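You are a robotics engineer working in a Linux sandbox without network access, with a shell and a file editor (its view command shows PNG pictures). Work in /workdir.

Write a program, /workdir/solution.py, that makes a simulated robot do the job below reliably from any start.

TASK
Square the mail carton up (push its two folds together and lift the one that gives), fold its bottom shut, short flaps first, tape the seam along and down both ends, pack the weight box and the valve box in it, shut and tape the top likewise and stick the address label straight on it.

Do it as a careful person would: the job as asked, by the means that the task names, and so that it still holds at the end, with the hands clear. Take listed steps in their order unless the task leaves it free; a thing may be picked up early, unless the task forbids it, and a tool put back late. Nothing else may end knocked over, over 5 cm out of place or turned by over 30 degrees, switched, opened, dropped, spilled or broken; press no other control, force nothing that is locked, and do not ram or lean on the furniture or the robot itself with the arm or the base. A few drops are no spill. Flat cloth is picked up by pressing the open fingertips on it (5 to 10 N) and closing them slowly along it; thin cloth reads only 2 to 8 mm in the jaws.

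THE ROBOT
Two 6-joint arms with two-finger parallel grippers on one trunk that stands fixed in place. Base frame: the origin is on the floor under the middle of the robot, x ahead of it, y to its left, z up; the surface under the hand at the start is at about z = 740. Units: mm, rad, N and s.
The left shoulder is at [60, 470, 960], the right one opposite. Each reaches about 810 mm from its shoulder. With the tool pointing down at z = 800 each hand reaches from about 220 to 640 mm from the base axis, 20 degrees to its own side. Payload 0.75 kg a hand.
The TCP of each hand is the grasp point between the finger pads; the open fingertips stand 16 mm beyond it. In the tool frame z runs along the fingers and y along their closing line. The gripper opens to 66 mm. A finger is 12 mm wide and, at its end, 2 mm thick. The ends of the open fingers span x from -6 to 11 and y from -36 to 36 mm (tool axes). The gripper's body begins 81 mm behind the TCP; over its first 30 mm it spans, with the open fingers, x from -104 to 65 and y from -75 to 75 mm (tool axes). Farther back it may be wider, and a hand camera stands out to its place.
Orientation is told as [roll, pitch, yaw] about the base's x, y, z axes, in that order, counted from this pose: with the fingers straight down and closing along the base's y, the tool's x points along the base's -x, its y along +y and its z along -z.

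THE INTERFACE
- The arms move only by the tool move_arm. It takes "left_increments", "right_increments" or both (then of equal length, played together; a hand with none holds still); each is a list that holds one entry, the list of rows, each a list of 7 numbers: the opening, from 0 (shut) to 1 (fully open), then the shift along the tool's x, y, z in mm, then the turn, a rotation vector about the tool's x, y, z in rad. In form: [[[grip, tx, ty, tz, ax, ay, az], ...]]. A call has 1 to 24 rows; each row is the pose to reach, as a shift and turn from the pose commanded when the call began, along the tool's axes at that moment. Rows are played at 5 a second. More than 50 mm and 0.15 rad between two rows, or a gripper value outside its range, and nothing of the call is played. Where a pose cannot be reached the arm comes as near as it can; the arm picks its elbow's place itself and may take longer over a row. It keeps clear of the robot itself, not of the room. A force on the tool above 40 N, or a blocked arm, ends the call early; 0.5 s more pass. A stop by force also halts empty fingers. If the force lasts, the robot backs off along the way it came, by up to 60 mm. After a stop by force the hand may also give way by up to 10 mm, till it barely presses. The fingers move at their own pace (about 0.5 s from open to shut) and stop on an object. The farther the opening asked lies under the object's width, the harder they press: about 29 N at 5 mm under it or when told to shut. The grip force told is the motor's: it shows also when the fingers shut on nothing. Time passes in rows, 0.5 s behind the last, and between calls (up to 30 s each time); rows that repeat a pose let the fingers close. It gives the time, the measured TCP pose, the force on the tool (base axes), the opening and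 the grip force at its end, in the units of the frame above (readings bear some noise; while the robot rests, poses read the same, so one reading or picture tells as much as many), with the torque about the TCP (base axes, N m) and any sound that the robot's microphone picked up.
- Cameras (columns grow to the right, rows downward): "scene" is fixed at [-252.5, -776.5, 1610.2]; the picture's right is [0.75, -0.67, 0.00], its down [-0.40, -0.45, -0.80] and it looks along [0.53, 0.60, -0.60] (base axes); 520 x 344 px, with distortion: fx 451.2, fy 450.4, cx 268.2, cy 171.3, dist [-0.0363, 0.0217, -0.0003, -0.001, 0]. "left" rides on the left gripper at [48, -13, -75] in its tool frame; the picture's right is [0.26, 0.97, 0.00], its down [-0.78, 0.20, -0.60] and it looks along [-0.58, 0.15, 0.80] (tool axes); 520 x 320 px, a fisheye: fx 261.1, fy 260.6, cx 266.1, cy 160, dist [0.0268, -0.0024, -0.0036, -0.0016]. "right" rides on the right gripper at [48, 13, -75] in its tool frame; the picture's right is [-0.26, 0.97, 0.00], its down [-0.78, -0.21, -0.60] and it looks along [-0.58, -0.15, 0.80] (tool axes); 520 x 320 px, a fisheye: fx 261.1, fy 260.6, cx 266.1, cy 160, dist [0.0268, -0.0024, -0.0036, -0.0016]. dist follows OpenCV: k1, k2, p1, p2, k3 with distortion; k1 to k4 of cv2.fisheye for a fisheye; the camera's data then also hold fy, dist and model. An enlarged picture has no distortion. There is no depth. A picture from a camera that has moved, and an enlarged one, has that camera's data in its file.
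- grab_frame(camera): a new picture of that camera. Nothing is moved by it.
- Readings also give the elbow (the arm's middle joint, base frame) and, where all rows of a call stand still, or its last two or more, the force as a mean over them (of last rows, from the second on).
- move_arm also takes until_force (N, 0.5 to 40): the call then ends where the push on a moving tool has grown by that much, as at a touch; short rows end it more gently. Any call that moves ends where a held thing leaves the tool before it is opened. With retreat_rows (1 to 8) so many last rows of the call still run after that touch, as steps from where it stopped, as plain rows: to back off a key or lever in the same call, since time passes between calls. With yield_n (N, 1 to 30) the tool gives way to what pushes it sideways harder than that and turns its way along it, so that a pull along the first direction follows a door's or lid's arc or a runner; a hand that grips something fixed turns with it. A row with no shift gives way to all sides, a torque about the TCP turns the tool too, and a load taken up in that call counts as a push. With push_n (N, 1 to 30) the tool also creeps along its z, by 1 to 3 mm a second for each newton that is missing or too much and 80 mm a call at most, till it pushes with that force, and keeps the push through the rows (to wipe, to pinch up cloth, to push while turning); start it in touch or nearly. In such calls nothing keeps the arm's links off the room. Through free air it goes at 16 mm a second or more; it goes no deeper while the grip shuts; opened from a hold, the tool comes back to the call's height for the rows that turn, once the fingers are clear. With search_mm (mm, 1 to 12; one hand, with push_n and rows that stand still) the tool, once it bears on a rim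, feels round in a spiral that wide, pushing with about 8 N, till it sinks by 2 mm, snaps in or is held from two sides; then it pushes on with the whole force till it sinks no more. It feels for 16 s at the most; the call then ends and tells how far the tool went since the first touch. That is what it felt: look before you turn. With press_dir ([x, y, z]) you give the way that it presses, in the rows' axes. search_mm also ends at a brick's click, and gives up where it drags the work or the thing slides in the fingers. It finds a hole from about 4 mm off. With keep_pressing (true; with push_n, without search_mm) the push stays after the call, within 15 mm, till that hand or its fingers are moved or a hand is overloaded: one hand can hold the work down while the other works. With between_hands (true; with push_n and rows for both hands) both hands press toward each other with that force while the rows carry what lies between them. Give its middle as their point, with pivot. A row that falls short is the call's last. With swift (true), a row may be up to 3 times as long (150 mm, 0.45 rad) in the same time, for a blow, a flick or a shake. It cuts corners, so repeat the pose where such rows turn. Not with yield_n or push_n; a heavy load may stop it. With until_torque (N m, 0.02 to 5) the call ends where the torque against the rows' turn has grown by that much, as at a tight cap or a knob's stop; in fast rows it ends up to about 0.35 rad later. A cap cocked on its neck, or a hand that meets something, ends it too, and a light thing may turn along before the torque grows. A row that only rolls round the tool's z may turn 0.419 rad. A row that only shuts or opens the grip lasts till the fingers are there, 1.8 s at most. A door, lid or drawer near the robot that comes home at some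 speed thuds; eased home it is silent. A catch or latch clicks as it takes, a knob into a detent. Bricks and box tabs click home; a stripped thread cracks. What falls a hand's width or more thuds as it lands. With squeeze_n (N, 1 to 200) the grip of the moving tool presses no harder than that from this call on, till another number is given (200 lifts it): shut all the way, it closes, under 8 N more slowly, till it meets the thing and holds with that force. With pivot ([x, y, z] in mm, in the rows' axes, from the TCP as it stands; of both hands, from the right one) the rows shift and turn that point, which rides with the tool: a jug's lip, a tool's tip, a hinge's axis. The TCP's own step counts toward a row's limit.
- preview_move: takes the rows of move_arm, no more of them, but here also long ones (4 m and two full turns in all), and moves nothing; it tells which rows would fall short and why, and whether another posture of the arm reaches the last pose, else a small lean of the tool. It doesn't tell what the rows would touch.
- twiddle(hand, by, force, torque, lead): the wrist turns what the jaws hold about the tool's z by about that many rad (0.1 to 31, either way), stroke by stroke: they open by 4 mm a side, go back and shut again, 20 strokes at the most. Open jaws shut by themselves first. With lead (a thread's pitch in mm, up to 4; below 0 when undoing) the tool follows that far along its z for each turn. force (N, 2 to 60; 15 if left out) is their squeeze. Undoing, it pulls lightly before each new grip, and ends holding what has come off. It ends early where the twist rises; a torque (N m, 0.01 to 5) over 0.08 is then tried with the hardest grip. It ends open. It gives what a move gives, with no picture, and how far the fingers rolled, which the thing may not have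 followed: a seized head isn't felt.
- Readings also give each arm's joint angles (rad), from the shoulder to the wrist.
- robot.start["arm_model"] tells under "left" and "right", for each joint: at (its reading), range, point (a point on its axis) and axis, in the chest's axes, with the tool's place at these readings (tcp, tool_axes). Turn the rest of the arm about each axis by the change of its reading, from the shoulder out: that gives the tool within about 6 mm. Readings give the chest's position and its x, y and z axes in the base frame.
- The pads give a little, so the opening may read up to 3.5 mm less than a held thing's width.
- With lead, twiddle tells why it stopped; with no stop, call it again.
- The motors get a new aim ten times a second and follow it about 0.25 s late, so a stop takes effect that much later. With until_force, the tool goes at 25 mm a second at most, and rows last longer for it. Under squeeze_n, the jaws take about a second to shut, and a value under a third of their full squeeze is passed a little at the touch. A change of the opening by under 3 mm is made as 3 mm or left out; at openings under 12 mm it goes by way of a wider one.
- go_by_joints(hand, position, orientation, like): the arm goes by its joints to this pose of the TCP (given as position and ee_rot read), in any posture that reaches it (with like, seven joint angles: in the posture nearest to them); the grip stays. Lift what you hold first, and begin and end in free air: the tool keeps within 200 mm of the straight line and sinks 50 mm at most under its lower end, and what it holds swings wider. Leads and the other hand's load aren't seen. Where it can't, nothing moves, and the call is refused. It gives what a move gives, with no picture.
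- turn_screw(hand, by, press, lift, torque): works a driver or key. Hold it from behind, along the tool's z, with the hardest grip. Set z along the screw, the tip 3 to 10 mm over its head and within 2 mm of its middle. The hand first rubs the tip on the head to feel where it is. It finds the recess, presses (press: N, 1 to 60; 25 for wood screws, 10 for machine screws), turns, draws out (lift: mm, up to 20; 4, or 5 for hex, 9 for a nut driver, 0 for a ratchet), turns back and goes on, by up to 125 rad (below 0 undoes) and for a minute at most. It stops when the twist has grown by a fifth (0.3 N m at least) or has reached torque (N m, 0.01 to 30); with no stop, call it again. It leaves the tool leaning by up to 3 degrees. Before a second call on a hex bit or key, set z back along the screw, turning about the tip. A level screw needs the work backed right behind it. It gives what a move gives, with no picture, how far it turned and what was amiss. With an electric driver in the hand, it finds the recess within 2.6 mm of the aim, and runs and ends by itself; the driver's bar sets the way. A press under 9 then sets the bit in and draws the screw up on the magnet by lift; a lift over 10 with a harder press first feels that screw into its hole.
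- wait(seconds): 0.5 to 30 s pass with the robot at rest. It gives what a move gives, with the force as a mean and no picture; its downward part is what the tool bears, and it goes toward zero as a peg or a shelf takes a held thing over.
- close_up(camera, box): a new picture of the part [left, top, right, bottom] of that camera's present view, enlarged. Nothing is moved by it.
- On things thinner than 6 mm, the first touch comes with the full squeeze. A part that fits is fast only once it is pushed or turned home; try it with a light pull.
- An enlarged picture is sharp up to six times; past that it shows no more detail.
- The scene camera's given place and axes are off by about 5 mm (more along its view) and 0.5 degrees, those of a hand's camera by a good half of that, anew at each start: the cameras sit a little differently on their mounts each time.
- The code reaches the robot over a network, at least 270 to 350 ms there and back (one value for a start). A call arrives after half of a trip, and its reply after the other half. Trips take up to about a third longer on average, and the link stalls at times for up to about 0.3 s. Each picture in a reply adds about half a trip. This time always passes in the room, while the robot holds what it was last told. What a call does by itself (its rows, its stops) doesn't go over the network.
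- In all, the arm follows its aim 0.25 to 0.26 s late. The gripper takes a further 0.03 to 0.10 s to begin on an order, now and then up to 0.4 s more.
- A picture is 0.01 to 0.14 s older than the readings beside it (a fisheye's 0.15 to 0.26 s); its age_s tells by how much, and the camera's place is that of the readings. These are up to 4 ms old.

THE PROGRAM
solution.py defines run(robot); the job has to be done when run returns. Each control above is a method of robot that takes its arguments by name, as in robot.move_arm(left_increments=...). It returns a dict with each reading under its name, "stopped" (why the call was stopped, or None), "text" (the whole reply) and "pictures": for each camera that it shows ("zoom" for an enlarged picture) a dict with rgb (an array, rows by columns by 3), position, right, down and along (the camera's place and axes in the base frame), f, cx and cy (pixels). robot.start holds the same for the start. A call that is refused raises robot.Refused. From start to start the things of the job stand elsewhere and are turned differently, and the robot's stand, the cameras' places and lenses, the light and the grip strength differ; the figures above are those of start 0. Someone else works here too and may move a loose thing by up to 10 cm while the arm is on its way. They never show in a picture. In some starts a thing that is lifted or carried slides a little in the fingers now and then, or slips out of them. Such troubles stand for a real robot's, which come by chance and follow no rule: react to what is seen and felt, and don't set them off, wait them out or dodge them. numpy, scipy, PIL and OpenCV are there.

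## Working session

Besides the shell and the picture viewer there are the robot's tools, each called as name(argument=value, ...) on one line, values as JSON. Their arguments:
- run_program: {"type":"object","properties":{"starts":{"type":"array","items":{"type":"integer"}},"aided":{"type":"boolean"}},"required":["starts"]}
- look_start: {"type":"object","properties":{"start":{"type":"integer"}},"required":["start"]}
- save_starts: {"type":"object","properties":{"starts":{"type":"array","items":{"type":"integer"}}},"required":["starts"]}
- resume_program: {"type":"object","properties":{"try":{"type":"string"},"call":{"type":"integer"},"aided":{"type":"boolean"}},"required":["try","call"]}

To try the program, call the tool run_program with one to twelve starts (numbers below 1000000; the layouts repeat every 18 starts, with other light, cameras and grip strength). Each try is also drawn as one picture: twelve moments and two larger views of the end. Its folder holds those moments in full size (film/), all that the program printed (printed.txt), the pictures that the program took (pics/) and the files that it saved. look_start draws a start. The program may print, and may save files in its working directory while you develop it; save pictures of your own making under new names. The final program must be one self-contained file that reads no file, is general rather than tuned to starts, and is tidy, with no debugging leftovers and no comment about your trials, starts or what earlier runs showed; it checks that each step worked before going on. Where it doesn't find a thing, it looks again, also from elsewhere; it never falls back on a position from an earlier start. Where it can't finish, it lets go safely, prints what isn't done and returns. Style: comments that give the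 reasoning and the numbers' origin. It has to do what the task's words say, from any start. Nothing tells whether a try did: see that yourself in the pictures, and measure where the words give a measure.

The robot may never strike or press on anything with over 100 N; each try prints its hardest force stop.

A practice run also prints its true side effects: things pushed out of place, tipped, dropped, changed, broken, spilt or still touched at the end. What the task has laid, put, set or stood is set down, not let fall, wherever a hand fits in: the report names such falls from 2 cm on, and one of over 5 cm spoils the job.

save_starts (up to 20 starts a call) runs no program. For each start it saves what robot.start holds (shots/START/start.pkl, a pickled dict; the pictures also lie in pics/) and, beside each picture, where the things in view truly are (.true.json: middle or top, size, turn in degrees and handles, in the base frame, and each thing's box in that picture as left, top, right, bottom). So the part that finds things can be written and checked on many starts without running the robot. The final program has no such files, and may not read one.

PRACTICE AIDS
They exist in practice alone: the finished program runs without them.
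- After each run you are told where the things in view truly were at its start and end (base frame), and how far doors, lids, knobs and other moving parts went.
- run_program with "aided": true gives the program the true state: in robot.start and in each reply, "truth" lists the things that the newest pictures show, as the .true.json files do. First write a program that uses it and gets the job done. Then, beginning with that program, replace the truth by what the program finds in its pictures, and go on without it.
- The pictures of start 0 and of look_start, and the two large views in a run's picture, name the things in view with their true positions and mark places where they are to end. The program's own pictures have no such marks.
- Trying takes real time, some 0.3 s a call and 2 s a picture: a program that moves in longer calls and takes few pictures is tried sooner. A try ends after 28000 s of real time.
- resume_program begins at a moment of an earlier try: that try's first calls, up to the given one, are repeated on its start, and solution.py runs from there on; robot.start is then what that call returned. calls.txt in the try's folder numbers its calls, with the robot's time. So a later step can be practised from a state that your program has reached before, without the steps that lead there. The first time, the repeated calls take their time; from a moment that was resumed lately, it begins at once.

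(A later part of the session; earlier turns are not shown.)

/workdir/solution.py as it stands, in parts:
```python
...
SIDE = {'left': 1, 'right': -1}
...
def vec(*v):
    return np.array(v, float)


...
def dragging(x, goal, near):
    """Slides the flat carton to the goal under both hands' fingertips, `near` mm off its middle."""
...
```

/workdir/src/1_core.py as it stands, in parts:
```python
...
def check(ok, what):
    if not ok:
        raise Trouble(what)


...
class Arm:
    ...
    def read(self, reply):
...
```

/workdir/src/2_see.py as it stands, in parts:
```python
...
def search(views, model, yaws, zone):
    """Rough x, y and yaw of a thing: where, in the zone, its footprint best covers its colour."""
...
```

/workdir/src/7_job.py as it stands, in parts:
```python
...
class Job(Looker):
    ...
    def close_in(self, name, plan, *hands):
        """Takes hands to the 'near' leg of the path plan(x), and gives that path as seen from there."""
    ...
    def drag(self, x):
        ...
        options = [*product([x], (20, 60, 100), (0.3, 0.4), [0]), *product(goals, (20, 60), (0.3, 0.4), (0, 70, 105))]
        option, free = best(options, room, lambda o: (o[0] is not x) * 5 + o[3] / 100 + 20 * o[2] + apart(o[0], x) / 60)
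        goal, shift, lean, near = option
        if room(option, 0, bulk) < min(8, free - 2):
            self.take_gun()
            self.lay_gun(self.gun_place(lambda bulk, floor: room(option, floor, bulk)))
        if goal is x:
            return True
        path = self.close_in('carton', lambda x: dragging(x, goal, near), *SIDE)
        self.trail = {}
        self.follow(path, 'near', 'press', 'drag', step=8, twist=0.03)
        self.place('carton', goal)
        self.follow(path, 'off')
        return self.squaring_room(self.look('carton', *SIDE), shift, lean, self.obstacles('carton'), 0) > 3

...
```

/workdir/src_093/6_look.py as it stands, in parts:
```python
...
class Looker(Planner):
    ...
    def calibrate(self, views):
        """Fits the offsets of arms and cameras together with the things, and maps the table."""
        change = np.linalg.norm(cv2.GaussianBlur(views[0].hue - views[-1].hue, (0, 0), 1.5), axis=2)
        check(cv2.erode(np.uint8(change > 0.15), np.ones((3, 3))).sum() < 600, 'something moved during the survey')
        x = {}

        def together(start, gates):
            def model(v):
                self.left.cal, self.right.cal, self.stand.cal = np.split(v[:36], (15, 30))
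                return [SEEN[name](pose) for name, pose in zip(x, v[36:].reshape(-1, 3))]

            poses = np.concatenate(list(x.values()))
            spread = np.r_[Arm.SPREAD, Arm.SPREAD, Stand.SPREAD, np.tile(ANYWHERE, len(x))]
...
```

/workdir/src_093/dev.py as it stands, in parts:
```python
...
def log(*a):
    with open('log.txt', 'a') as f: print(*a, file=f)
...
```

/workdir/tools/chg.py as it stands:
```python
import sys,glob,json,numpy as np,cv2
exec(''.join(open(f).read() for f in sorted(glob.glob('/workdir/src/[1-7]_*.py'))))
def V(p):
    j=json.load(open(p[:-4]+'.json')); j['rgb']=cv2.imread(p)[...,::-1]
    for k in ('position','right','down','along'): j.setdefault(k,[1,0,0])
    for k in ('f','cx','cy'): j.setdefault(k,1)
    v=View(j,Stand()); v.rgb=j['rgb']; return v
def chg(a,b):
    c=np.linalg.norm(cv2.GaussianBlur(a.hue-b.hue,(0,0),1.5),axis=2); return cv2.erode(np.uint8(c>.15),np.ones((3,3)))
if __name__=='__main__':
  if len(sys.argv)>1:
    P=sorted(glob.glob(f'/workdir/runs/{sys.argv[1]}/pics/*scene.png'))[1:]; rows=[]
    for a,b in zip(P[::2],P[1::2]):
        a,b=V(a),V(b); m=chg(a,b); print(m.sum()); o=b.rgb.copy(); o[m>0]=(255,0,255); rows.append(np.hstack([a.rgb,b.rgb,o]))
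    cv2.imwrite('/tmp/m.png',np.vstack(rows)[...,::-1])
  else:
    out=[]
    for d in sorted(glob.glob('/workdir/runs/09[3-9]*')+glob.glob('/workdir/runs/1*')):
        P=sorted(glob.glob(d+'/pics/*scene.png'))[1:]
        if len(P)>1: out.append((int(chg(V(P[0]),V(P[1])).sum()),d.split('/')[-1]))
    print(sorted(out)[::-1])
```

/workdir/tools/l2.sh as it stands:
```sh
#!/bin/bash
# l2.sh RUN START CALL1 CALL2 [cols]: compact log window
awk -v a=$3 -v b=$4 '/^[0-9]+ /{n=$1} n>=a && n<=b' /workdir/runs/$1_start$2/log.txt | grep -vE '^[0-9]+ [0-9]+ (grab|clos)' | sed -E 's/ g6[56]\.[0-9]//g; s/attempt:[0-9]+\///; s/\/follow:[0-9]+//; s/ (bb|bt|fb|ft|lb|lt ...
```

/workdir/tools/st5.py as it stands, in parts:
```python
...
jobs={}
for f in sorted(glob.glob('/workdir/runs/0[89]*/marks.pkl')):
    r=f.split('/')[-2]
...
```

View /tmp/m.png

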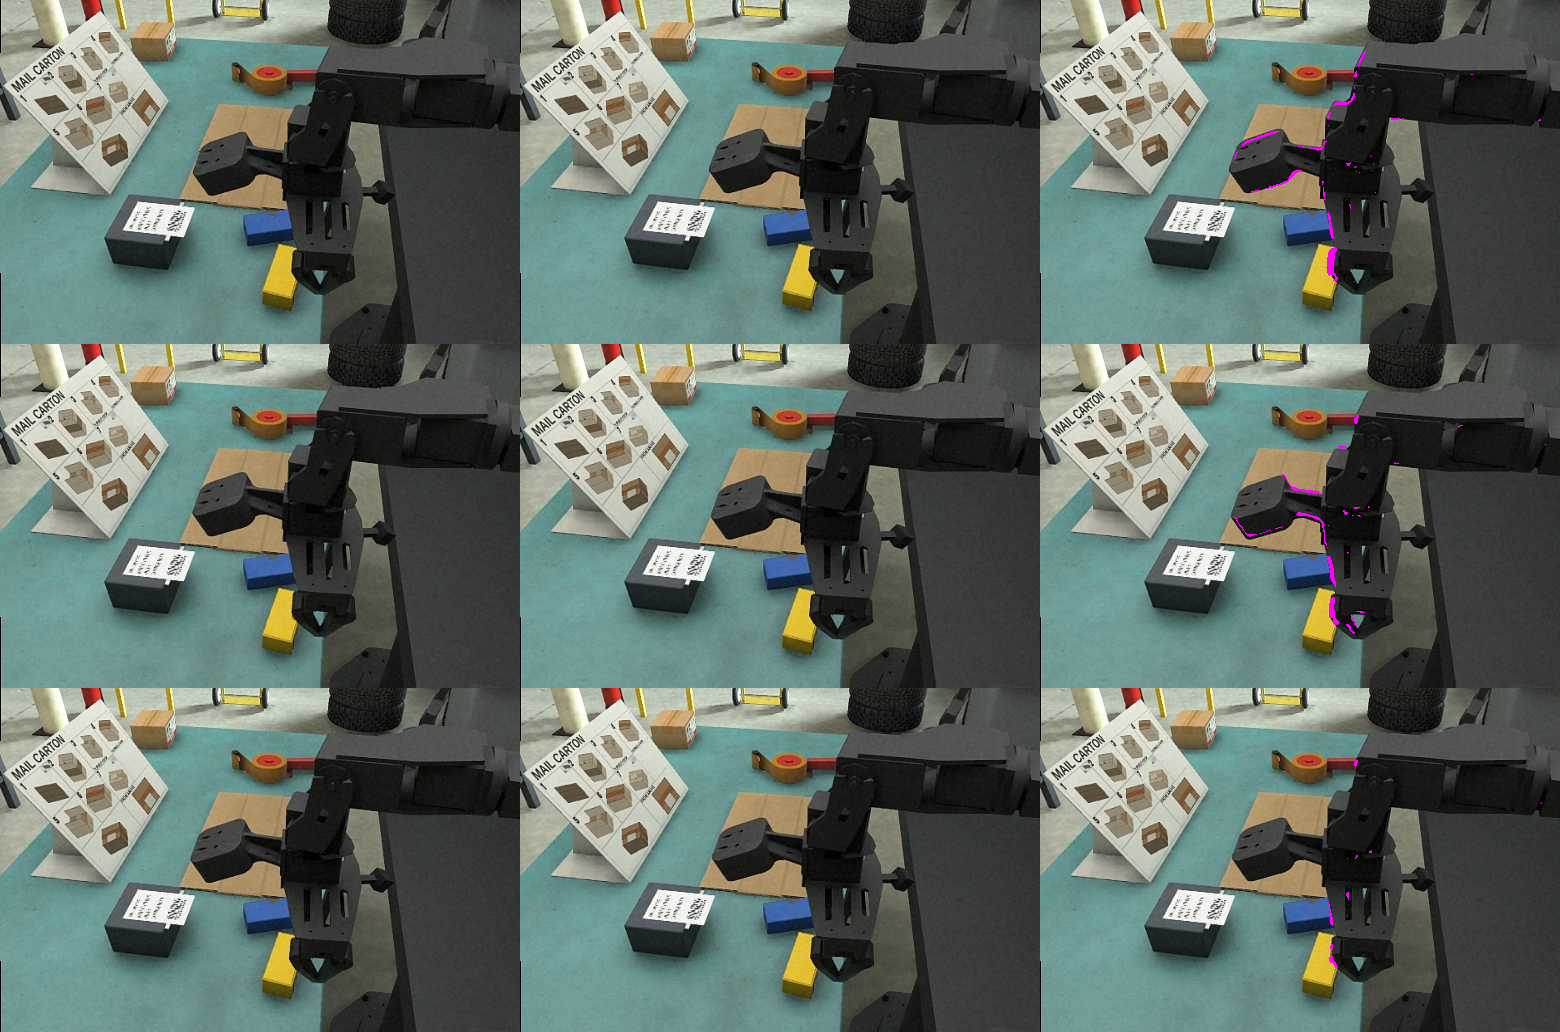

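```bash
cd /workdir && python3 - <<'E'
p='src/6_look.py'; s=open(p).read()
old="""        check(cv2.erode(np.uint8(change > 0.15), np.ones((3, 3))).sum() < 600, 'something moved during the survey')
"""
new="""        change[cv2.dilate(np.uint8(views[0].dark | views[-1].dark), np.ones((7, 7))) > 0] = 0      # the arms
        check(cv2.erode(np.uint8(change > 0.15), np.ones((3, 3))).sum() < 400, 'something moved during the survey')
"""
assert old in s; open(p,'w').write(s.replace(old,new))
p='tools/chg.py'; s=open(p).read()
s=s.replace("axis=2); return","axis=2); c[cv2.dilate(np.uint8(a.dark|b.dark),np.ones((7,7)))>0]=0; return").replace("runs/09[3-9]*","runs/0[89]*"); s=s.replace("print(sorted(out)[::-1])","print(len(out),sorted(out)[::-1][:12])"); open(p,'w').write(s)
E
python3 tools/chg.py 098_start130; python3 tools/chg.py; grep -n "TROUBLE\|=====" runs/098_start125/log.txt | cut -c1-160 | head -12; cat tools/lg.sh; bash tools/lg.sh 098 125 2 3 | cut -c1-200 | grep -v "grab:\|zoom\|settle" | head -70
```

```text
1
0
0
144 [(28, '097_start115'), (25, '095_start100'), (24, '098_start124'), (23, '089_start75'), (2, '097_start119'), (1, '098_start130'), (1, '083_start39'), (0, '098_start136'), (0, '098_start132'), (0, '098_start128'), (0, '098_start127'), (0, '098_start126')]
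1:===== 0 find the things cpu 0
46:===== 1 put the boxes aside cpu 6
88:===== 2 lay the carton out cpu 33
158:@ TROUBLE the carton did not slide along ['lay_out:260', 'check:-1609'] 
217:===== 3 square the carton up cpu 50
251:===== 4 stand it on end cpu 52
274:===== 5 fold the short bottom flaps cpu 69
331:===== 6 shut and tape the bottom cpu 73
418:@ TROUBLE the tape gun is not to be seen in the hand ['seal:528', 'tape:502', 'aim_gun:487', 'gun_held:482', 'check:-1609'] 
546:===== 7 turn it upright cpu 97
576:===== 8 spread the top flaps cpu 110
607:===== 9 pack the weight box cpu 112
#!/bin/bash
# lg.sh RUN START FROMSTEP [TOSTEP] [cols]: log lines of steps, without picture calls and plain travel
f=$(ls -d /workdir/runs/$1_start$2)/log.txt
awk -v a=$3 -v b=${4:-$3} '/^===== [0-9]/{on=($2>=a && $2<=b)} on' $f | grep -vE '^[0-9]+ [0-9]+ (grab|clos)' | sed -E 's/ g66\.[0-9]//g; s/attempt:[0-9]+\///; s/\/follow:[0-9]+//' | cut -c1-${5:-190}
===== 2 lay the carton out cpu 33
79 207 drag:286/close_in:45 l[321 -62 875] e[-1 0 0] F[-5 12 -1] g39.1 | C[381, -145, 742] y37 t0 bb0 bt0 fb0 ft0 lb0 lt0 lw2
80 213 drag:286/close_in:45 r[446 -228 877] e[-1 0 -3] F[-8 -4 0] g39.9
@ look carton [384 -146 37 2] err [3.4 -1.1 -0.3] n586 w0.00 s0.3 | C[381, -145, 742] y37 t0 bb0 bt0 fb0 ft0 lb0 lt0 lw2
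85 218 drag:286/close_in:48 r[447 -229 785] e[0 -1 -2] F[6 4 -5] g39.9
86 220 drag:286/close_in:48 r[446 -229 786] e[-1 0 0] F[5 3 -4] g39.9
@ look carton [384 -145 37 2] err [2.9 -0.3 -0.2] n603 w0.00 s0.2 | C[381, -145, 742] y37 t0 bb0 bt0 fb0 ft0 lb0 lt0 lw2
90 222 drag:288 l[320 -62 780] e[-1 0 -1] F[1 -3 2] g39.1 r[446 -229 787] e[0 0 0] F[7 4 -4] g39.9
91 224 drag:288 l[320 -60 764] e[-2 2 -1] F[1 -1 14] g39.1 r[446 -230 770] e[0 -1 0] F[3 0 16] g39.9
92 229 drag:288 l[329 -55 765] e[-8 -2 -1] F[-11 9 14] g38.4 r[363 -260 770] e[1 0 -1] F[9 3 2] g40.3 | C[375, -156, 742] y27 t0 bb0 bt0 fb0 ft0 lb0 lt0 lw2
93 232 drag:290 l[339 -51 877] e[2 2 1] F[0 0 -4] g39.1 r[361 -258 880] e[-1 2 0] F[-1 0 -5] g39.9 | C[378, -155, 742] y26 t0 bb0 bt0 fb0 ft0 lb0 lt0 lw2
94 235 <genexpr>:260/drag:291 l[224 -49 977] e[0 1 2] F[0 0 -4]
95 238 <genexpr>:260/drag:291 r[175 -318 1007] e[-1 -1 -2] F[4 4 2]
@ look carton [380 -156 26 2] err [2.2 -0.8 0. ] n688 w0.00 s0.4 | C[378, -155, 742] y26 t0 bb0 bt0 fb0 ft0 lb0 lt0 lw2
99 246 drag:286/close_in:45 l[333 -60 872] e[-1 2 -2] F[-1 1 2] g41.0
100 250 drag:286/close_in:45 r[425 -250 879] e[-1 0 1] F[1 2 4] g39.9
@ look carton [380 -156 26 2] err [2.5 -0.8 0.1] n648 w0.00 s0.3 | C[378, -155, 742] y26 t0 bb0 bt0 fb0 ft0 lb0 lt0 lw2
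105 255 drag:286/close_in:48 l[334 -60 776] e[0 2 -4] F[-6 10 2] g41.0
106 256 drag:286/close_in:48 l[336 -63 781] e[1 -1 1] F[7 -12 -3] g41.0
107 257 drag:286/close_in:48 l[334 -63 781] e[-1 -1 1] F[4 -8 -4] g41.0
@ look carton [381 -155 26 2] err [2.8 -0.4 0.2] n614 w0.00 s0.2 | C[378, -155, 742] y26 t0 bb0 bt0 fb0 ft0 lb0 lt0 lw2
111 260 drag:288 l[333 -63 782] e[-2 -1 1] F[4 -7 -5] g41.0 r[427 -250 786] e[0 -1 0] F[-6 -3 0] g39.9
112 262 drag:288 l[334 -62 764] e[-1 0 -1] F[4 -6 11] g41.0 r[428 -250 770] e[1 -1 0] F[7 3 17] g39.9
113 265 drag:288 l[334 -53 765] e[-4 -1 -1] F[-8 12 9] g40.7 r[363 -260 770] e[1 -1 -1] F[8 2 1] g40.3 | C[366, -156, 742] y19 t0 bb0 bt0 fb0 ft0 lb0 lt0 lw2
114 268 drag:290 l[339 -54 878] e[1 -1 2] F[0 0 -4] g41.0 r[361 -258 880] e[-1 2 0] F[-2 1 -5] g39.9
115 271 <genexpr>:260/drag:291 l[224 -51 977] e[0 -1 2] F[1 0 -5]
116 274 <genexpr>:260/drag:291 r[175 -318 1007] e[-1 -1 -2] F[4 6 3]
@ look carton [369 -157 19 1] err [2.9 -1. 0.2] n736 w0.00 s0.4 | C[366, -156, 742] y19 t0 bb0 bt0 fb0 ft0 lb0 lt0 lw2
120 280 drag:286/close_in:45 l[335 -59 874] e[0 0 1] F[-1 2 2] g38.4
121 284 drag:286/close_in:45 r[403 -256 880] e[0 0 1] F[2 0 4] g39.9
@ look carton [369 -157 19 2] err [3.1 -1.3 0.4] n594 w0.00 s0.3 | C[366, -156, 742] y19 t0 bb0 bt0 fb0 ft0 lb0 lt0 lw2
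126 290 drag:286/close_in:48 l[335 -59 780] e[1 -1 0] F[1 -2 3] g38.4
@ look carton [369 -156 20 2] err [3.1 -0.4 0.5] n632 w0.00 s0.3 | C[366, -156, 742] y19 t0 bb0 bt0 fb0 ft0 lb0 lt0 lw2
130 293 drag:288 l[336 -59 782] e[2 -1 0] F[6 -11 -4] g38.4 r[405 -256 786] e[1 -1 0] F[-7 -4 1] g39.9
131 295 drag:288 l[334 -58 764] e[0 1 -1] F[2 -4 12] g38.4 r[405 -255 770] e[1 -1 -1] F[6 2 16] g39.9
132 297 drag:288 l[335 -52 765] e[-2 0 -1] F[-8 12 9] g38.0 r[364 -261 770] e[1 -1 -1] F[9 2 1] g40.3 | C[358, -157, 742] y15 t0 bb0 bt0 fb0 ft0 lb0 lt0 lw2
133 300 drag:290 l[339 -52 877] e[2 0 2] F[0 0 -5] g38.4 r[361 -259 879] e[-1 0 -1] F[-2 -1 -6] g39.9
134 303 <genexpr>:260/drag:291 l[223 -51 976] e[-1 -1 1] F[1 0 -4] g65.4
135 306 <genexpr>:260/drag:291 r[177 -319 1007] e[0 -1 -1] F[4 4 2]
@ look carton [361 -158 15 2] err [2.6 -0.6 -0.3] n760 w0.00 s0.4 | C[358, -157, 742] y15 t0 bb0 bt0 fb0 ft0 lb0 lt0 lw2
@ TROUBLE the carton did not slide along ['lay_out:260', 'check:-1609'] 
139 309 recover:693/back_out:658 r[176 -321 1014] e[-1 -3 -2] F[0 1 -6]
140 310 recover:693/back_out:658 l[223 -49 986] e[0 0 1] F[0 0 -5] g65.4
141 314 recover:702/rest:40 l[331 419 1047] e[0 -1 -2] F[6 -1 1] g65.4
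142 319 recover:702/rest:40 r[333 -555 1048] e[-1 3 -2] F[-6 2 -5] | C[358, -157, 742] y15 t0 bb0 bt0
143 325 lay_out:258 l[152 -113 952] e[-1 -1 0] F[-1 6 0] g65.4 | C[358, -157, 742] y15 t0 bb0 bt0 fb0 ft0 lb0 lt0 lw2
144 326 lay_out:258 l[134 -121 946] e[0 -1 0] F[0 14 -3] g65.4
145 329 lay_out:258 r[247 -399 1018] e[0 -2 -1] F[5 2 4]
@ look carton [360 -157 15 2] err [2.1 -0.4 -0.3] n655 w0.00 s0.5 | C[358, -157, 742] y15 t0 bb0 bt0 fb0 ft0 lb0 lt0 lw2
149 337 drag:286/close_in:45 l[334 -57 877] e[1 -1 2] F[7 -13 0] g39.5
150 340 drag:286/close_in:45 r[385 -259 879] e[-2 -1 -1] F[-8 -4 1] g39.9
@ look carton [361 -158 15 2] err [3.1 -1.2 -0.3] n572 w0.00 s0.3 | C[358, -157, 742] y15 t0 bb0 bt0 fb0 ft0 lb0 lt0 lw2
155 345 drag:286/close_in:48 r[384 -259 784] e[-2 0 -2] F[-6 -3 2] g39.9
156 346 drag:286/close_in:48 r[387 -257 786] e[1 1 0] F[-2 -1 -5] g39.9
@ look carton [361 -157 15 2] err [3. -0.2 -0.1] n614 w0.00 s0.3 | C[358, -157, 742] y15 t0 bb0 bt0 fb0 ft0 lb0 lt0 lw2
160 349 drag:288 l[335 -57 779] e[1 0 -2] F[-4 8 1] g39.5 r[388 -257 787] e[1 0 1] F[-6 -3 0] g39.9
161 351 drag:288 l[335 -56 764] e[1 1 -1] F[2 -5 14] g39.5 r[389 -256 770] e[1 2 -1] F[6 4 17] g39.9
162 354 drag:288 l[335 -54 764] e[-3 -1 -1] F[-8 12 14] g39.1 r[365 -260 770] e[3 -1 -1] F[10 3 2] g40.3 | C[357, -158, 742] y14 t0 bb0 bt0 fb0 ft0 lb0 lt0 lw2
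163 357 drag:290 l[340 -52 876] e[3 1 1] F[0 1 -4] g39.5 r[362 -259 880] e[0 0 0] F[0 -1 -4] g39.9
164 363 <genexpr>:260/drag:291 l[146 -116 938] e[-1 0 0] F[0 16 -3] g65.7
165 364 <genexpr>:260/drag:291 l[123 -120 940] e[-1 0 1] F[0 1 2] g65.7
166 367 <genexpr>:260/drag:291 r[236 -397 1009] e[0 -1 0] F[6 3 2]
@ look carton [359 -158 14 2] err [2.4 -0.2 0.1] n679 w0.00 s0.5 | C[357, -158, 742] y14 t0 bb0 bt0 fb0 ft0 lb0 lt0 lw2
170 374 drag:286/close_in:45 l[334 -57 877] e[0 0 2] F[7 -13 -1] g38.4
171 378 drag:286/close_in:45 r[385 -259 880] e[0 0 0] F[-5 -4 1] g39.9
@ look carton [360 -159 14 2] err [3.4 -0.9 0. ] n569 w0.00 s0.3 | C[357, -158, 742] y14 t0 bb0 bt0 fb0 ft0 lb0 lt0 lw2
176 383 drag:286/close_in:48 r[385 -259 785] e[0 0 0] F[3 1 4] g39.9
@ look carton [361 -158 14 2] err [3.7 -0.4 0.2] n613 w0.00 s0.3 | C[357, -158, 742] y14 t0 bb0 bt0 fb0 ft0 lb0 lt0 lw2
180 386 drag:288 l[336 -59 781] e[1 -2 0] F[-6 10 1] g38.4 r[385 -259 784] e[-1 1 -2] F[-5 -2 2] g39.9
181 388 drag:288 l[336 -58 764] e[1 -1 -1] F[2 -7 13] g38.4 r[386 -259 770] e[0 1 -1] F[4 2 15] g39.9
```

```bash
cd /workdir && bash tools/lg.sh 098 125 2 3 | cut -c1-200 | grep -v "grab:\|zoom\|settle" | sed -n 71,125p; grep -n "def dragging" -A32 src/4_paths.py; for d in runs/09[3-8]*; do [ -f $d/log.txt ] && echo -n "$(basename $d):$(grep -c 'drag:290\|drag:28[0-9].*xx' $d/log.txt) "; done
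```

```text
182 390 drag:288 l[334 -54 764] e[-4 -1 -1] F[3 -8 4] g38.4 r[365 -261 770] e[2 -1 -1] F[10 4 3] g39.5 | C[353, -156, 742] y12 t0 bb0 bt0 fb0 ft0 lb0 lt0 lw2
183 394 drag:290 l[340 -53 876] e[3 0 1] F[0 -1 -6] g38.4 r[361 -259 879] e[-1 1 -1] F[-1 -1 -5] g39.9
184 399 <genexpr>:260/drag:291 l[146 -116 938] e[-1 0 0] F[0 15 -2] g65.4
185 400 <genexpr>:260/drag:291 l[124 -119 939] e[-1 0 0] F[0 10 -1] g65.4
186 403 <genexpr>:260/drag:291 r[235 -396 1006] e[-1 -1 -2] F[5 3 2]
@ look carton [355 -156 12 2] err [1.6 -0.2 0.1] n648 w0.00 s0.5 | C[353, -156, 742] y12 t0 bb0 bt0 fb0 ft0 lb0 lt0 lw2
===== 3 square the carton up cpu 50
190 410 square_up:310/close_in:45 l[324 -13 884] e[0 0 1] F[6 -11 -2] g41.0
191 413 square_up:310/close_in:45 r[417 -434 892] e[0 0 -1] F[-6 0 1]
@ look carton [356 -158 12 2] err [2.9 -1.6 0.4] n627 w0.01 s0.4 | C[353, -156, 742] y12 t0 bb0 bt0 fb0 ft0 lb0 lt0 lw2 rb-0
@ look carton [355 -158 12 2] err [2.1 -2. 0.4] n512 w0.06 s0.5 | C[353, -156, 742] y12 t0 bb0 bt0 fb0 lb0 lt0 lw2 rb-0 rt-0
199 420 square_up:310 l[325 -17 774] e[1 -2 1] F[-5 10 2] g41.0 r[418 -436 782] e[0 -1 -1] F[-8 2 1]
200 423 square_up:310 l[333 -48 758] e[3 -2 4] F[-4 13 7] g41.0 | C[357, -172, 742] y12 t0 bb0 bt0 ft0 lb0 lt0 lw2 rb-0 rt-0
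201 425 square_up:315 r[418 -432 774] e[0 1 -1] F[3 0 3]
202 426 square_up:316 r[418 -433 775] e[0 -1 0] F[-3 1 -5]
203 429 square_up:317 r[418 -428 775] e[3 -8 0] F[10 -26 5] | C[357, -170, 742] y12 t0 bb0 bt0 ft0 lb0 lt0 lw2 rb-0 rt-0
204 432 square_up:322 l[333 -41 757] e[2 5 1] F[0 4 3] g41.0 r[412 -398 859] e[2 -1 6] F[0 -14 3] | C[357, -166, 742] y12 t0 bb0 bt0 fb0 ft0 lb0 lt0 lw32 rb-0 rt-0
205 435 square_up:322 l[335 -43 758] e[4 4 0] F[3 4 0] g40.7 r[399 -340 918] e[1 2 8] F[0 -6 3] | C[359, -171, 744] y12 t1 bb0 bt0 fb0 ft0 lb0 lt0 lw63 rb-0 rt-0
206 439 square_up:322 l[336 -50 757] e[4 1 1] F[-1 6 6] g40.7 r[383 -268 938] e[1 2 9] F[-6 -5 12] g65.4 | K[360 -178 832] y12 t2 bb0 bt0 fb0 ft0 lb0 lt0 lw94 rb-0 rt-0
207 441 square_up:329 r[381 -257 937] e[3 -3 12] F[-10 -9 20] g65.7 | K[359 -173 832] y12 t2 bb0 bt0 fb0 ft0 lb0 lt0 lw97 rb-0 rt-0
208 443 square_up:330 l[320 -3 849] e[-1 -3 1] F[-1 0 -5] g41.0 | K[359 -169 828] y12 t0 bb0 bt0 fb-0 ft0 lb0 lt0 lw98 rb-0 rt-0
209 448 square_up:331/rest:40 l[331 421 1046] e[0 0 -2] F[5 -2 0] g65.7
210 451 square_up:332 r[357 -157 891] e[0 1 2] F[-5 -3 3] g65.7 | C[361, -181, 742] y12 t0 bb0 bt0 fb0 ft0 lb0 lt0 lw134 rb-0 rt-0
211 476 wait: square_up:334 | C[361, -181, 742] y12 t0 bb0 bt0 fb0 ft0 lb0 lt0 lw135 rb-0 rt-0
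212 501 wait: square_up:334 | C[361, -181, 742] y12 t0 bb0 bt0 fb0 ft0 lb-0 lt-0 lw135 rb-0 rt-0
213 505 square_up:335 r[381 -269 938] e[-1 0 2] F[7 4 1] g65.7 | K[361 -180 829] y12 t0 bb0 bt0 fb0 ft0 lb-0 lt-0 lw93 rb0 rt0
214 508 square_up:335 r[392 -320 1009] e[-1 -1 0] F[-1 1 -6] | K[361 -181 829] y12 t0 bb0 bt0 fb0 ft0 lb-0 lt-0 lw92 rb0 rt0
215 512 square_up:336 l[243 -25 1016] e[0 0 0] F[-4 11 -2] g65.7
216 515 square_up:336 r[218 -260 1043] e[0 -2 -1] F[4 6 2]
@ look carton [364 -184 12 92] err [2.3 -0.1 0.2] n741 w0.01 s0.4 | K[361 -181 829] y12 t0 bb0 bt0 fb0 ft0 lb-0 lt-0 lw92 rb0
32:def dragging(x, goal, near):
33-    """Slides the flat carton to the goal under both hands' fingertips, `near` mm off its middle."""
34-    def at(t, up=0, force=0):
35-        carton = Place(x[:3] + (goal[:3] - x[:3]) * t, TABLE)
36-        # The flat carton is 10 mm thick under the left hand and 15 under the right one.
37-        return both(lambda side: carton.aim(vec(-near, side * 100, 12.5 - 2.5 * side + up), side_on(side, 0.26),
38-                                            0.6, -force * UP), ())
39-
40-    gaping = 2 * WIDE * np.sin(x[3])
41-    return {'above': at(0, 104 + gaping), 'near': at(0, 10 + gaping), 'press': chained(at(0), at(0, force=9)),
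42-            'drag': chained(*[at(t, force=9) for t in (0.25, 0.5, 0.75, 1)]),
43-            'off': chained(at(1), at(1, 104 + gaping))}
44-
45-
46-FOLD_TIPS = {'left': vec(-6, 0, 16), 'right': vec(2, -33, 16)}     # fingertip edges in the folds
47-
48-
49-def squaring(x, shift, lean, lower=0):
50-    """Opens the flat carton and overbends it, so that it springs back to square.
51-
52-    The card's hinges lie at its inner faces, so each fold ends in a notch. A fingertip sits in
53-    each, the right one at first `lower` than the notch is thought to be, and they press with
54-    about 15 N, and less as it opens. The right fold is the one that gives: it is lifted along its
55-    arc round the front wall, which the left hand lets slide by `shift`, away from the feeder.
56-    """
57-    c = Place(x, TABLE)
58-    fold, start = 116 - shift, np.degrees(x[3]) * (x[3] > 0.12)
59-
60-    def left(y, z, lean):
61-        return c.aim(vec(0, y, z + 12 * np.sin(lean)), side_on(1, lean), 0.6, tip=FOLD_TIPS['left'])
62-
63-    def notch(angle, press, fold=fold, up=0, force=0):
64-        a, radius = np.radians(angle), 168 - press
094_start83:5 094_start84:5 094_start86:6 094_start87:6 094_start89:15 094_start95:0 096_start102:1 097_start102:1 097_start109:1 097_start110:1 097_start111:1 097_start112:1 097_start113:0 097_start114:1 097_start115:1 097_start116:0 097_start117:2 097_start118:2 097_start119:1 098_start117:2 098_start120:1 098_start122:1 098_start123:1 098_start124:1 098_start125:5 098_start126:0 098_start127:1 098_start128:1 098_start130:1 098_start132:1 098_start136:2 
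```

```bash
cd /workdir && cat > tools/drags.py <<'E'
import re,glob,numpy as np,sys
np.set_printoptions(precision=0,suppress=True,linewidth=200)
for d in sorted(sum([glob.glob(f'/workdir/runs/{r}*') for r in sys.argv[1:]],[])):
    try: L=open(d+'/log.txt').read().split('\n')
    except: continue
    last=None
    rows=[i for i,l in enumerate(L) if re.search(r'(drag|lay_out):\d+(/follow:\d+)? l\[',l) and ' r[' in l]
    def hands(l): return [np.array(re.search(k+r'\[([^\]]*)\] e\[[^\]]*\] F\[([^\]]*)\]',l).group(1,2)[j].split(),float) for j in (0,1) for k in (' l',' r')]
    def truth(i):
        for l in L[i::-1]:
            m=re.search(r'C\[(-?\d+), (-?\d+), \d+\] y(-?\d+)',l)
            if m: return np.array(m.groups(),float)
    for k in range(0,len(rows)-3,4):
        a,b=hands(L[rows[k+1]]),hands(L[rows[k+2]])
        yaw=lambda h:np.degrees(np.arctan2(-(h[0]-h[1])[0],(h[0]-h[1])[1]))
        want=np.r_[((b[0]+b[1]-a[0]-a[1])/2)[:2],yaw(b)-yaw(a)]
        j=next(j for j in range(rows[k+3],len(L)) if L[j].startswith('@ look'))
        t0,t1=truth(rows[k]),truth(j)
        s=int(d.split('start')[1]); print(d.split('/')[-1],s%18,t0,'want',want,'got',t1-t0,'Fz',a[2][2],a[3][2],b[2][2],b[3][2])
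E
python3 tools/drags.py 094 097 098; cat runs/095_start107/printed.txt | head -5
```

```text
094_start83 11 [ 374. -161.   19.] want [ 5. 25. -4.] got [ 4. 21. -3.] Fz 11.0 14.0 3.0 13.0
094_start84 12 [ 464. -117.   -2.] want [-37.  16.  -5.] got [-33.  11.  -3.] Fz 16.0 10.0 3.0 1.0
094_start86 14 [474. -75.   2.] want [-98.  32.  -1.] got [-89.  31.   1.] Fz 13.0 13.0 2.0 4.0
094_start87 15 [440. -15.   0.] want [-35.  12.   1.] got [-32.  11.   1.] Fz 12.0 13.0 2.0 4.0
094_start89 17 [ 381. -145.   37.] want [-35. -12. -28.] got [-22. -12. -21.] Fz 12.0 17.0 14.0 1.0
094_start89 17 [ 359. -157.   16.] want [-12.  -2.  -8.] got [-3. -3. -4.] Fz 13.0 18.0 13.0 1.0
094_start89 17 [ 356. -160.   12.] want [-7.  1. -4.] got [-5.  1. -2.] Fz 15.0 14.0 3.0 1.0
097_start102 12 [ 464. -117.   -2.] want [-36.  14.  -3.] got [-33.  11.  -2.] Fz 14.0 10.0 0.0 2.0
097_start109 1 [ 390. -115.    0.] want [-34.  26.   0.] got [-30.  22.   0.] Fz 13.0 19.0 2.0 2.0
097_start110 2 [ 390. -115.    0.] want [-44.  25.   1.] got [-40.  25.   1.] Fz 13.0 19.0 3.0 4.0
097_start111 3 [ 390. -115.    0.] want [-33.  24.   1.] got [-28.  23.   1.] Fz 10.0 13.0 4.0 1.0
097_start112 4 [490. -65.   0.] want [-37.  19.   2.] got [-34.  18.   2.] Fz 14.0 17.0 3.0 2.0
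097_start114 6 [ 390. -215.    0.] want [14. -6. 10.] got [15. 14.  9.] Fz 12.0 11.0 10.0 14.0
097_start115 7 [ 413. -110.   -3.] want [-28. -18.  -7.] got [-18. -14.  -2.] Fz 14.0 15.0 12.0 2.0
097_start117 9 [ 372. -240.   -1.] want [ 6. 16. 11.] got [ 6. 31. 10.] Fz 10.0 14.0 4.0 10.0
097_start117 9 [ 378. -209.    9.] want [-30.   9.  -2.] got [-28.   7.  -2.] Fz 15.0 14.0 3.0 2.0
097_start118 10 [ 433. -191.  -22.] want [-32. -46.  30.] got [-22.  10.  28.] Fz 17.0 9.0 14.0 16.0
097_start118 10 [ 411. -181.    6.] want [-33.  20.   6.] got [-33.  26.   7.] Fz 14.0 11.0 4.0 0.0
097_start119 11 [ 374. -161.   19.] want [ 4. 26. -4.] got [ 2. 24. -3.] Fz 14.0 14.0 4.0 16.0
098_start117 9 [ 372. -240.   -1.] want [ 7. 16. 10.] got [ 7. 33. 10.] Fz 12.0 23.0 4.0 19.0
098_start117 9 [ 379. -207.    9.] want [-30.  12.  -1.] got [-28.   7.  -2.] Fz 16.0 17.0 4.0 6.0
098_start120 12 [ 464. -117.   -2.] want [-38.  13.  -5.] got [-33.   9.  -3.] Fz 10.0 14.0 2.0 -1.0
098_start122 14 [474. -75.   2.] want [-98.  10.  -2.] got [-86.  10.   1.] Fz 14.0 12.0 2.0 2.0
098_start123 15 [440. -15.   0.] want [-36.  10.  -0.] got [-33.  10.   0.] Fz 12.0 13.0 2.0 3.0
098_start124 16 [ 447. -146.   31.] want [-21.  10. -10.] got [-18.  10.  -8.] Fz 16.0 16.0 5.0 2.0
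098_start125 17 [ 381. -145.   37.] want [-37. -12. -27.] got [ -3. -10. -11.] Fz 14.0 16.0 14.0 2.0
098_start125 17 [ 378. -155.   26.] want [-32.  -0. -19.] got [-12.  -1.  -7.] Fz 11.0 17.0 9.0 1.0
098_start125 17 [ 366. -156.   19.] want [-20.   0. -12.] got [-8. -1. -4.] Fz 12.0 16.0 9.0 1.0
098_start125 17 [ 358. -157.   15.] want [-12.  -1.  -7.] got [-1. -1. -1.] Fz 14.0 17.0 14.0 2.0
098_start125 17 [ 357. -158.   14.] want [-12.   1.  -5.] got [-4.  2. -2.] Fz 13.0 15.0 4.0 3.0
098_start127 1 [ 390. -115.    0.] want [-36.  24.   1.] got [-31.  21.   0.] Fz 12.0 18.0 2.0 4.0
098_start128 2 [ 390. -115.    0.] want [-41.  28.  -0.] got [-34.  25.   1.] Fz 16.0 10.0 2.0 1.0
098_start130 4 [490. -65.   0.] want [-37.  20.   1.] got [-33.  19.   1.] Fz 15.0 17.0 3.0 4.0
098_start132 6 [ 390. -215.    0.] want [18. -6. 10.] got [16. 14. 10.] Fz 13.0 18.0 13.0 20.0
098_start136 10 [ 433. -191.  -22.] want [-33. -46.  31.] got [-33.  11.  31.] Fz 14.0 7.0 14.0 12.0
098_start136 10 [ 400. -180.    9.] want [-23.  21.   4.] got [-22.  23.   4.] Fz 12.0 15.0 3.0 2.0
Trouble: the valve box has moved.
```

```bash
cd /workdir && cat tools/mont.py; ls runs/098_start125/pics | grep png | sed -n 40,75p | tr '\n' ' '
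```

```text
import sys,glob
from PIL import Image,ImageDraw
d=sys.argv[1]; names=sys.argv[3:]; cols=int(sys.argv[2])
ims=[]
for n in names:
    for f in sorted(glob.glob(f'{d}/pics/{n}*.png')):
        im=Image.open(f).convert('RGB'); im.thumbnail((400,300)); ImageDraw.Draw(im).text((3,3),f.split('/')[-1],fill=(255,0,255)); ims.append(im)
rows=(len(ims)+cols-1)//cols; h=max(i.size[1] for i in ims)
M=Image.new('RGB',(400*cols,h*rows))
for i,im in enumerate(ims): M.paste(im,(400*(i%cols),h*(i//cols)))
M.save('/tmp/m.png')
```

```bash
cd /workdir && python3 tools/mont.py runs/098_start125 3 166 167 168 177 178 179 200 201 202
```

```text
(no output)
```

View /tmp/m.png

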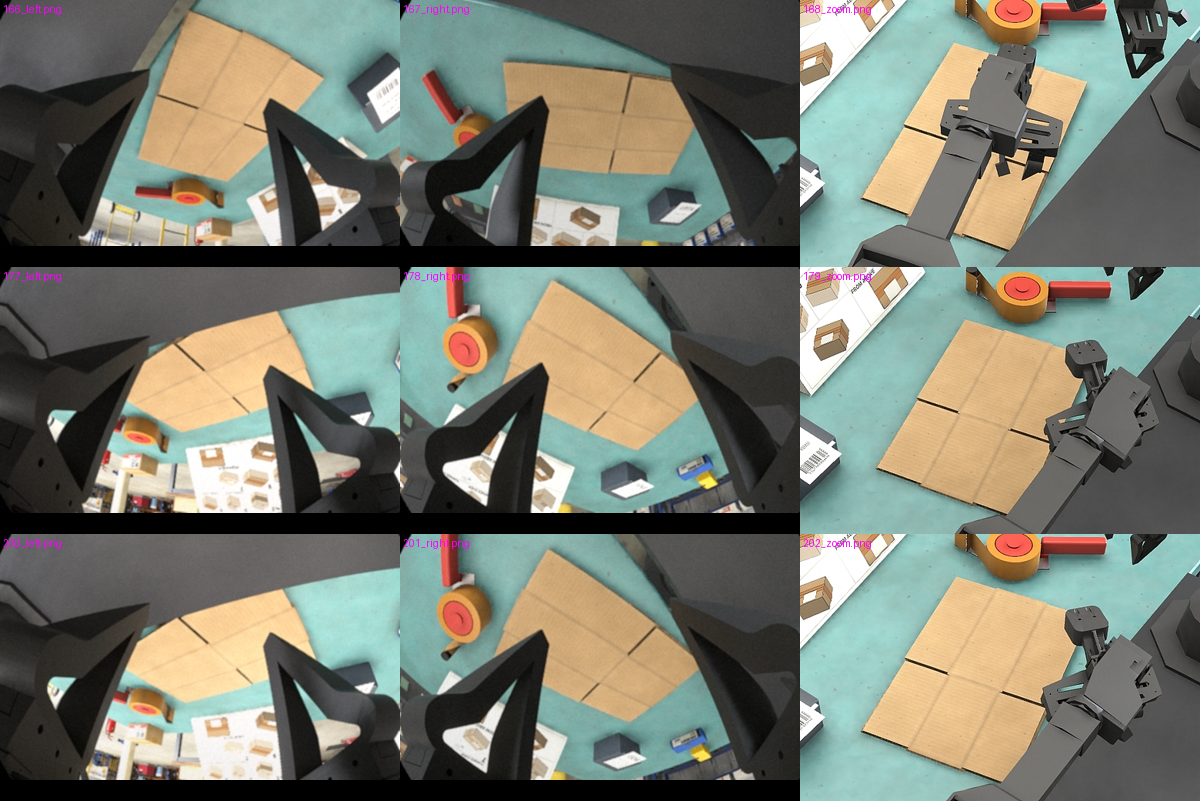

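```bash
cd /workdir && python3 - <<'E'
p='src/7_job.py'; s=open(p).read()
old="""        path = self.close_in('carton', lambda x: dragging(x, goal, near), *SIDE)
"""
new="""        beyond = vec(4, 4, 0.04, 0) * self.tries          # where strokes fall short, the hands go a little farther
        path = self.close_in('carton', lambda x: dragging(x, goal + np.clip(goal - x, -beyond, beyond), near), *SIDE)
"""
assert old in s; open(p,'w').write(s.replace(old,new))
E
awk 'length>120' src/[1-7]*.py; cat tools/mk.py; python3 tools/mk.py && python3 -m py_compile solution.py && tail -5 solution.py; bash tools/l2.sh 098 123 583 592
```

```text
#!/usr/bin/env python3
"""mk.py final | mk.py [upto=N] [from=TRY:STEP] [hook] : builds solution.py"""
import sys,glob,pickle,base64,zlib,os
src=[open(f).read() for f in sorted(glob.glob('/workdir/src/[1-7]_*.py'))]; main=''.join(src)
a=dict(x.split('=') if '=' in x else (x,1) for x in sys.argv[1:])
if 'final' not in a:
    res=None
    if 'from' in a:
        t,s=a['from'].split(':'); d=glob.glob(f'/workdir/runs/{t}*')[0]; raw=pickle.load(open(d+'/marks.pkl','rb'))[int(s)]; res=base64.b64encode(zlib.compress(raw)).decode()
        print(d.split('/')[-1],'call',pickle.loads(raw)[2])
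    main+=open('/workdir/src/dev.py').read()+f"JOBLINE={''.join(src[:6]).count(chr(10))}; DEVLINE={main.count(chr(10))+1}; UPTO={a.get('upto')}; RESUME={res!r}\n"
    main+=open('/workdir/src/hook.py').read() if os.path.exists('/workdir/src/hook.py') else ''
    if 'exp' in a: main+=open('/workdir/src/exp.py').read()
open('/workdir/solution.py','w').write(main)
        return ' ROLL%s ax%s est%s'%(K.local(c+G@ROLLER).round().astype(int),D(K.R.T@G[:,2])[1:].round().astype(int),C.local(a.point(a.tip)).round().astype(int))
    job.tape=taped
    if 'EXP' in globals(): EXP(job,spy)
def AFTER(job,spy,i):
    job.tape(); job.lay_gun(job.x['tape gun']); job.look('carton',*SIDE)
583 1309 lift_gun:397 r[373 -598 805] e[1 1 -1] F[-3 2 2] g59.6
584 1311 lift_gun:397 r[373 -599 769] e[1 0 -2] F[1 -1 2] g59.6
585 1316 take_gun:435/lift_gun:399 r[372 -598 768] e[0 1 -3] F[1 1 2] g22.2
586 1319 lift_gun:403 r[371 -598 823] e[0 0 0] F[3 -1 0] g0.0 STOPPED row 9 (right hand): the held thing left the tool; the commanded pose is now the | K[421 -199 792] y2
@ TROUBLE an arm was stopped on its way ['seal:527', 'take_gun:435', 'lift_gun:403', 'follow:32', 'move:-1322', 'play:-1367', 'go_on:-1353'] 
587 1320 recover:693/back_out:658 r[370 -599 831] e[0 0 -2] F[1 1 -6] g0.0
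588 1323 recover:693/back_out:658 l[385 -110 960] e[1 2 -6] F[7 -12 -2] | K[421 -199 792] y27 t90 bb90 bt54 ft54 lb90 lt89 lw89 rt93
589 1326 recover:702/rest:40 l[334 430 1048] e[-2 0 -3] F[7 -2 3] | K[420 -199 792] y27 t90 bb90 bt54 ft54 rt93
590 1332 recover:702/rest:40 r[367 -569 965] e[0 -1 -2] F[0 0 -5]
591 1336 recover:702/rest:40 r[330 -551 1051] e[0 2 -1] F[1 0 -4] | K[420 -199 792] y27 t90 bt54 ft54 rt93
592 1340 bring:238/within_reach:222 l[250 -72 969] e[-1 2 -4] F[-4 11 -3] | K[421 -199 792] y27 t90 bb90 bt54 ft54 lb90 lt89 lw89 rt93
```

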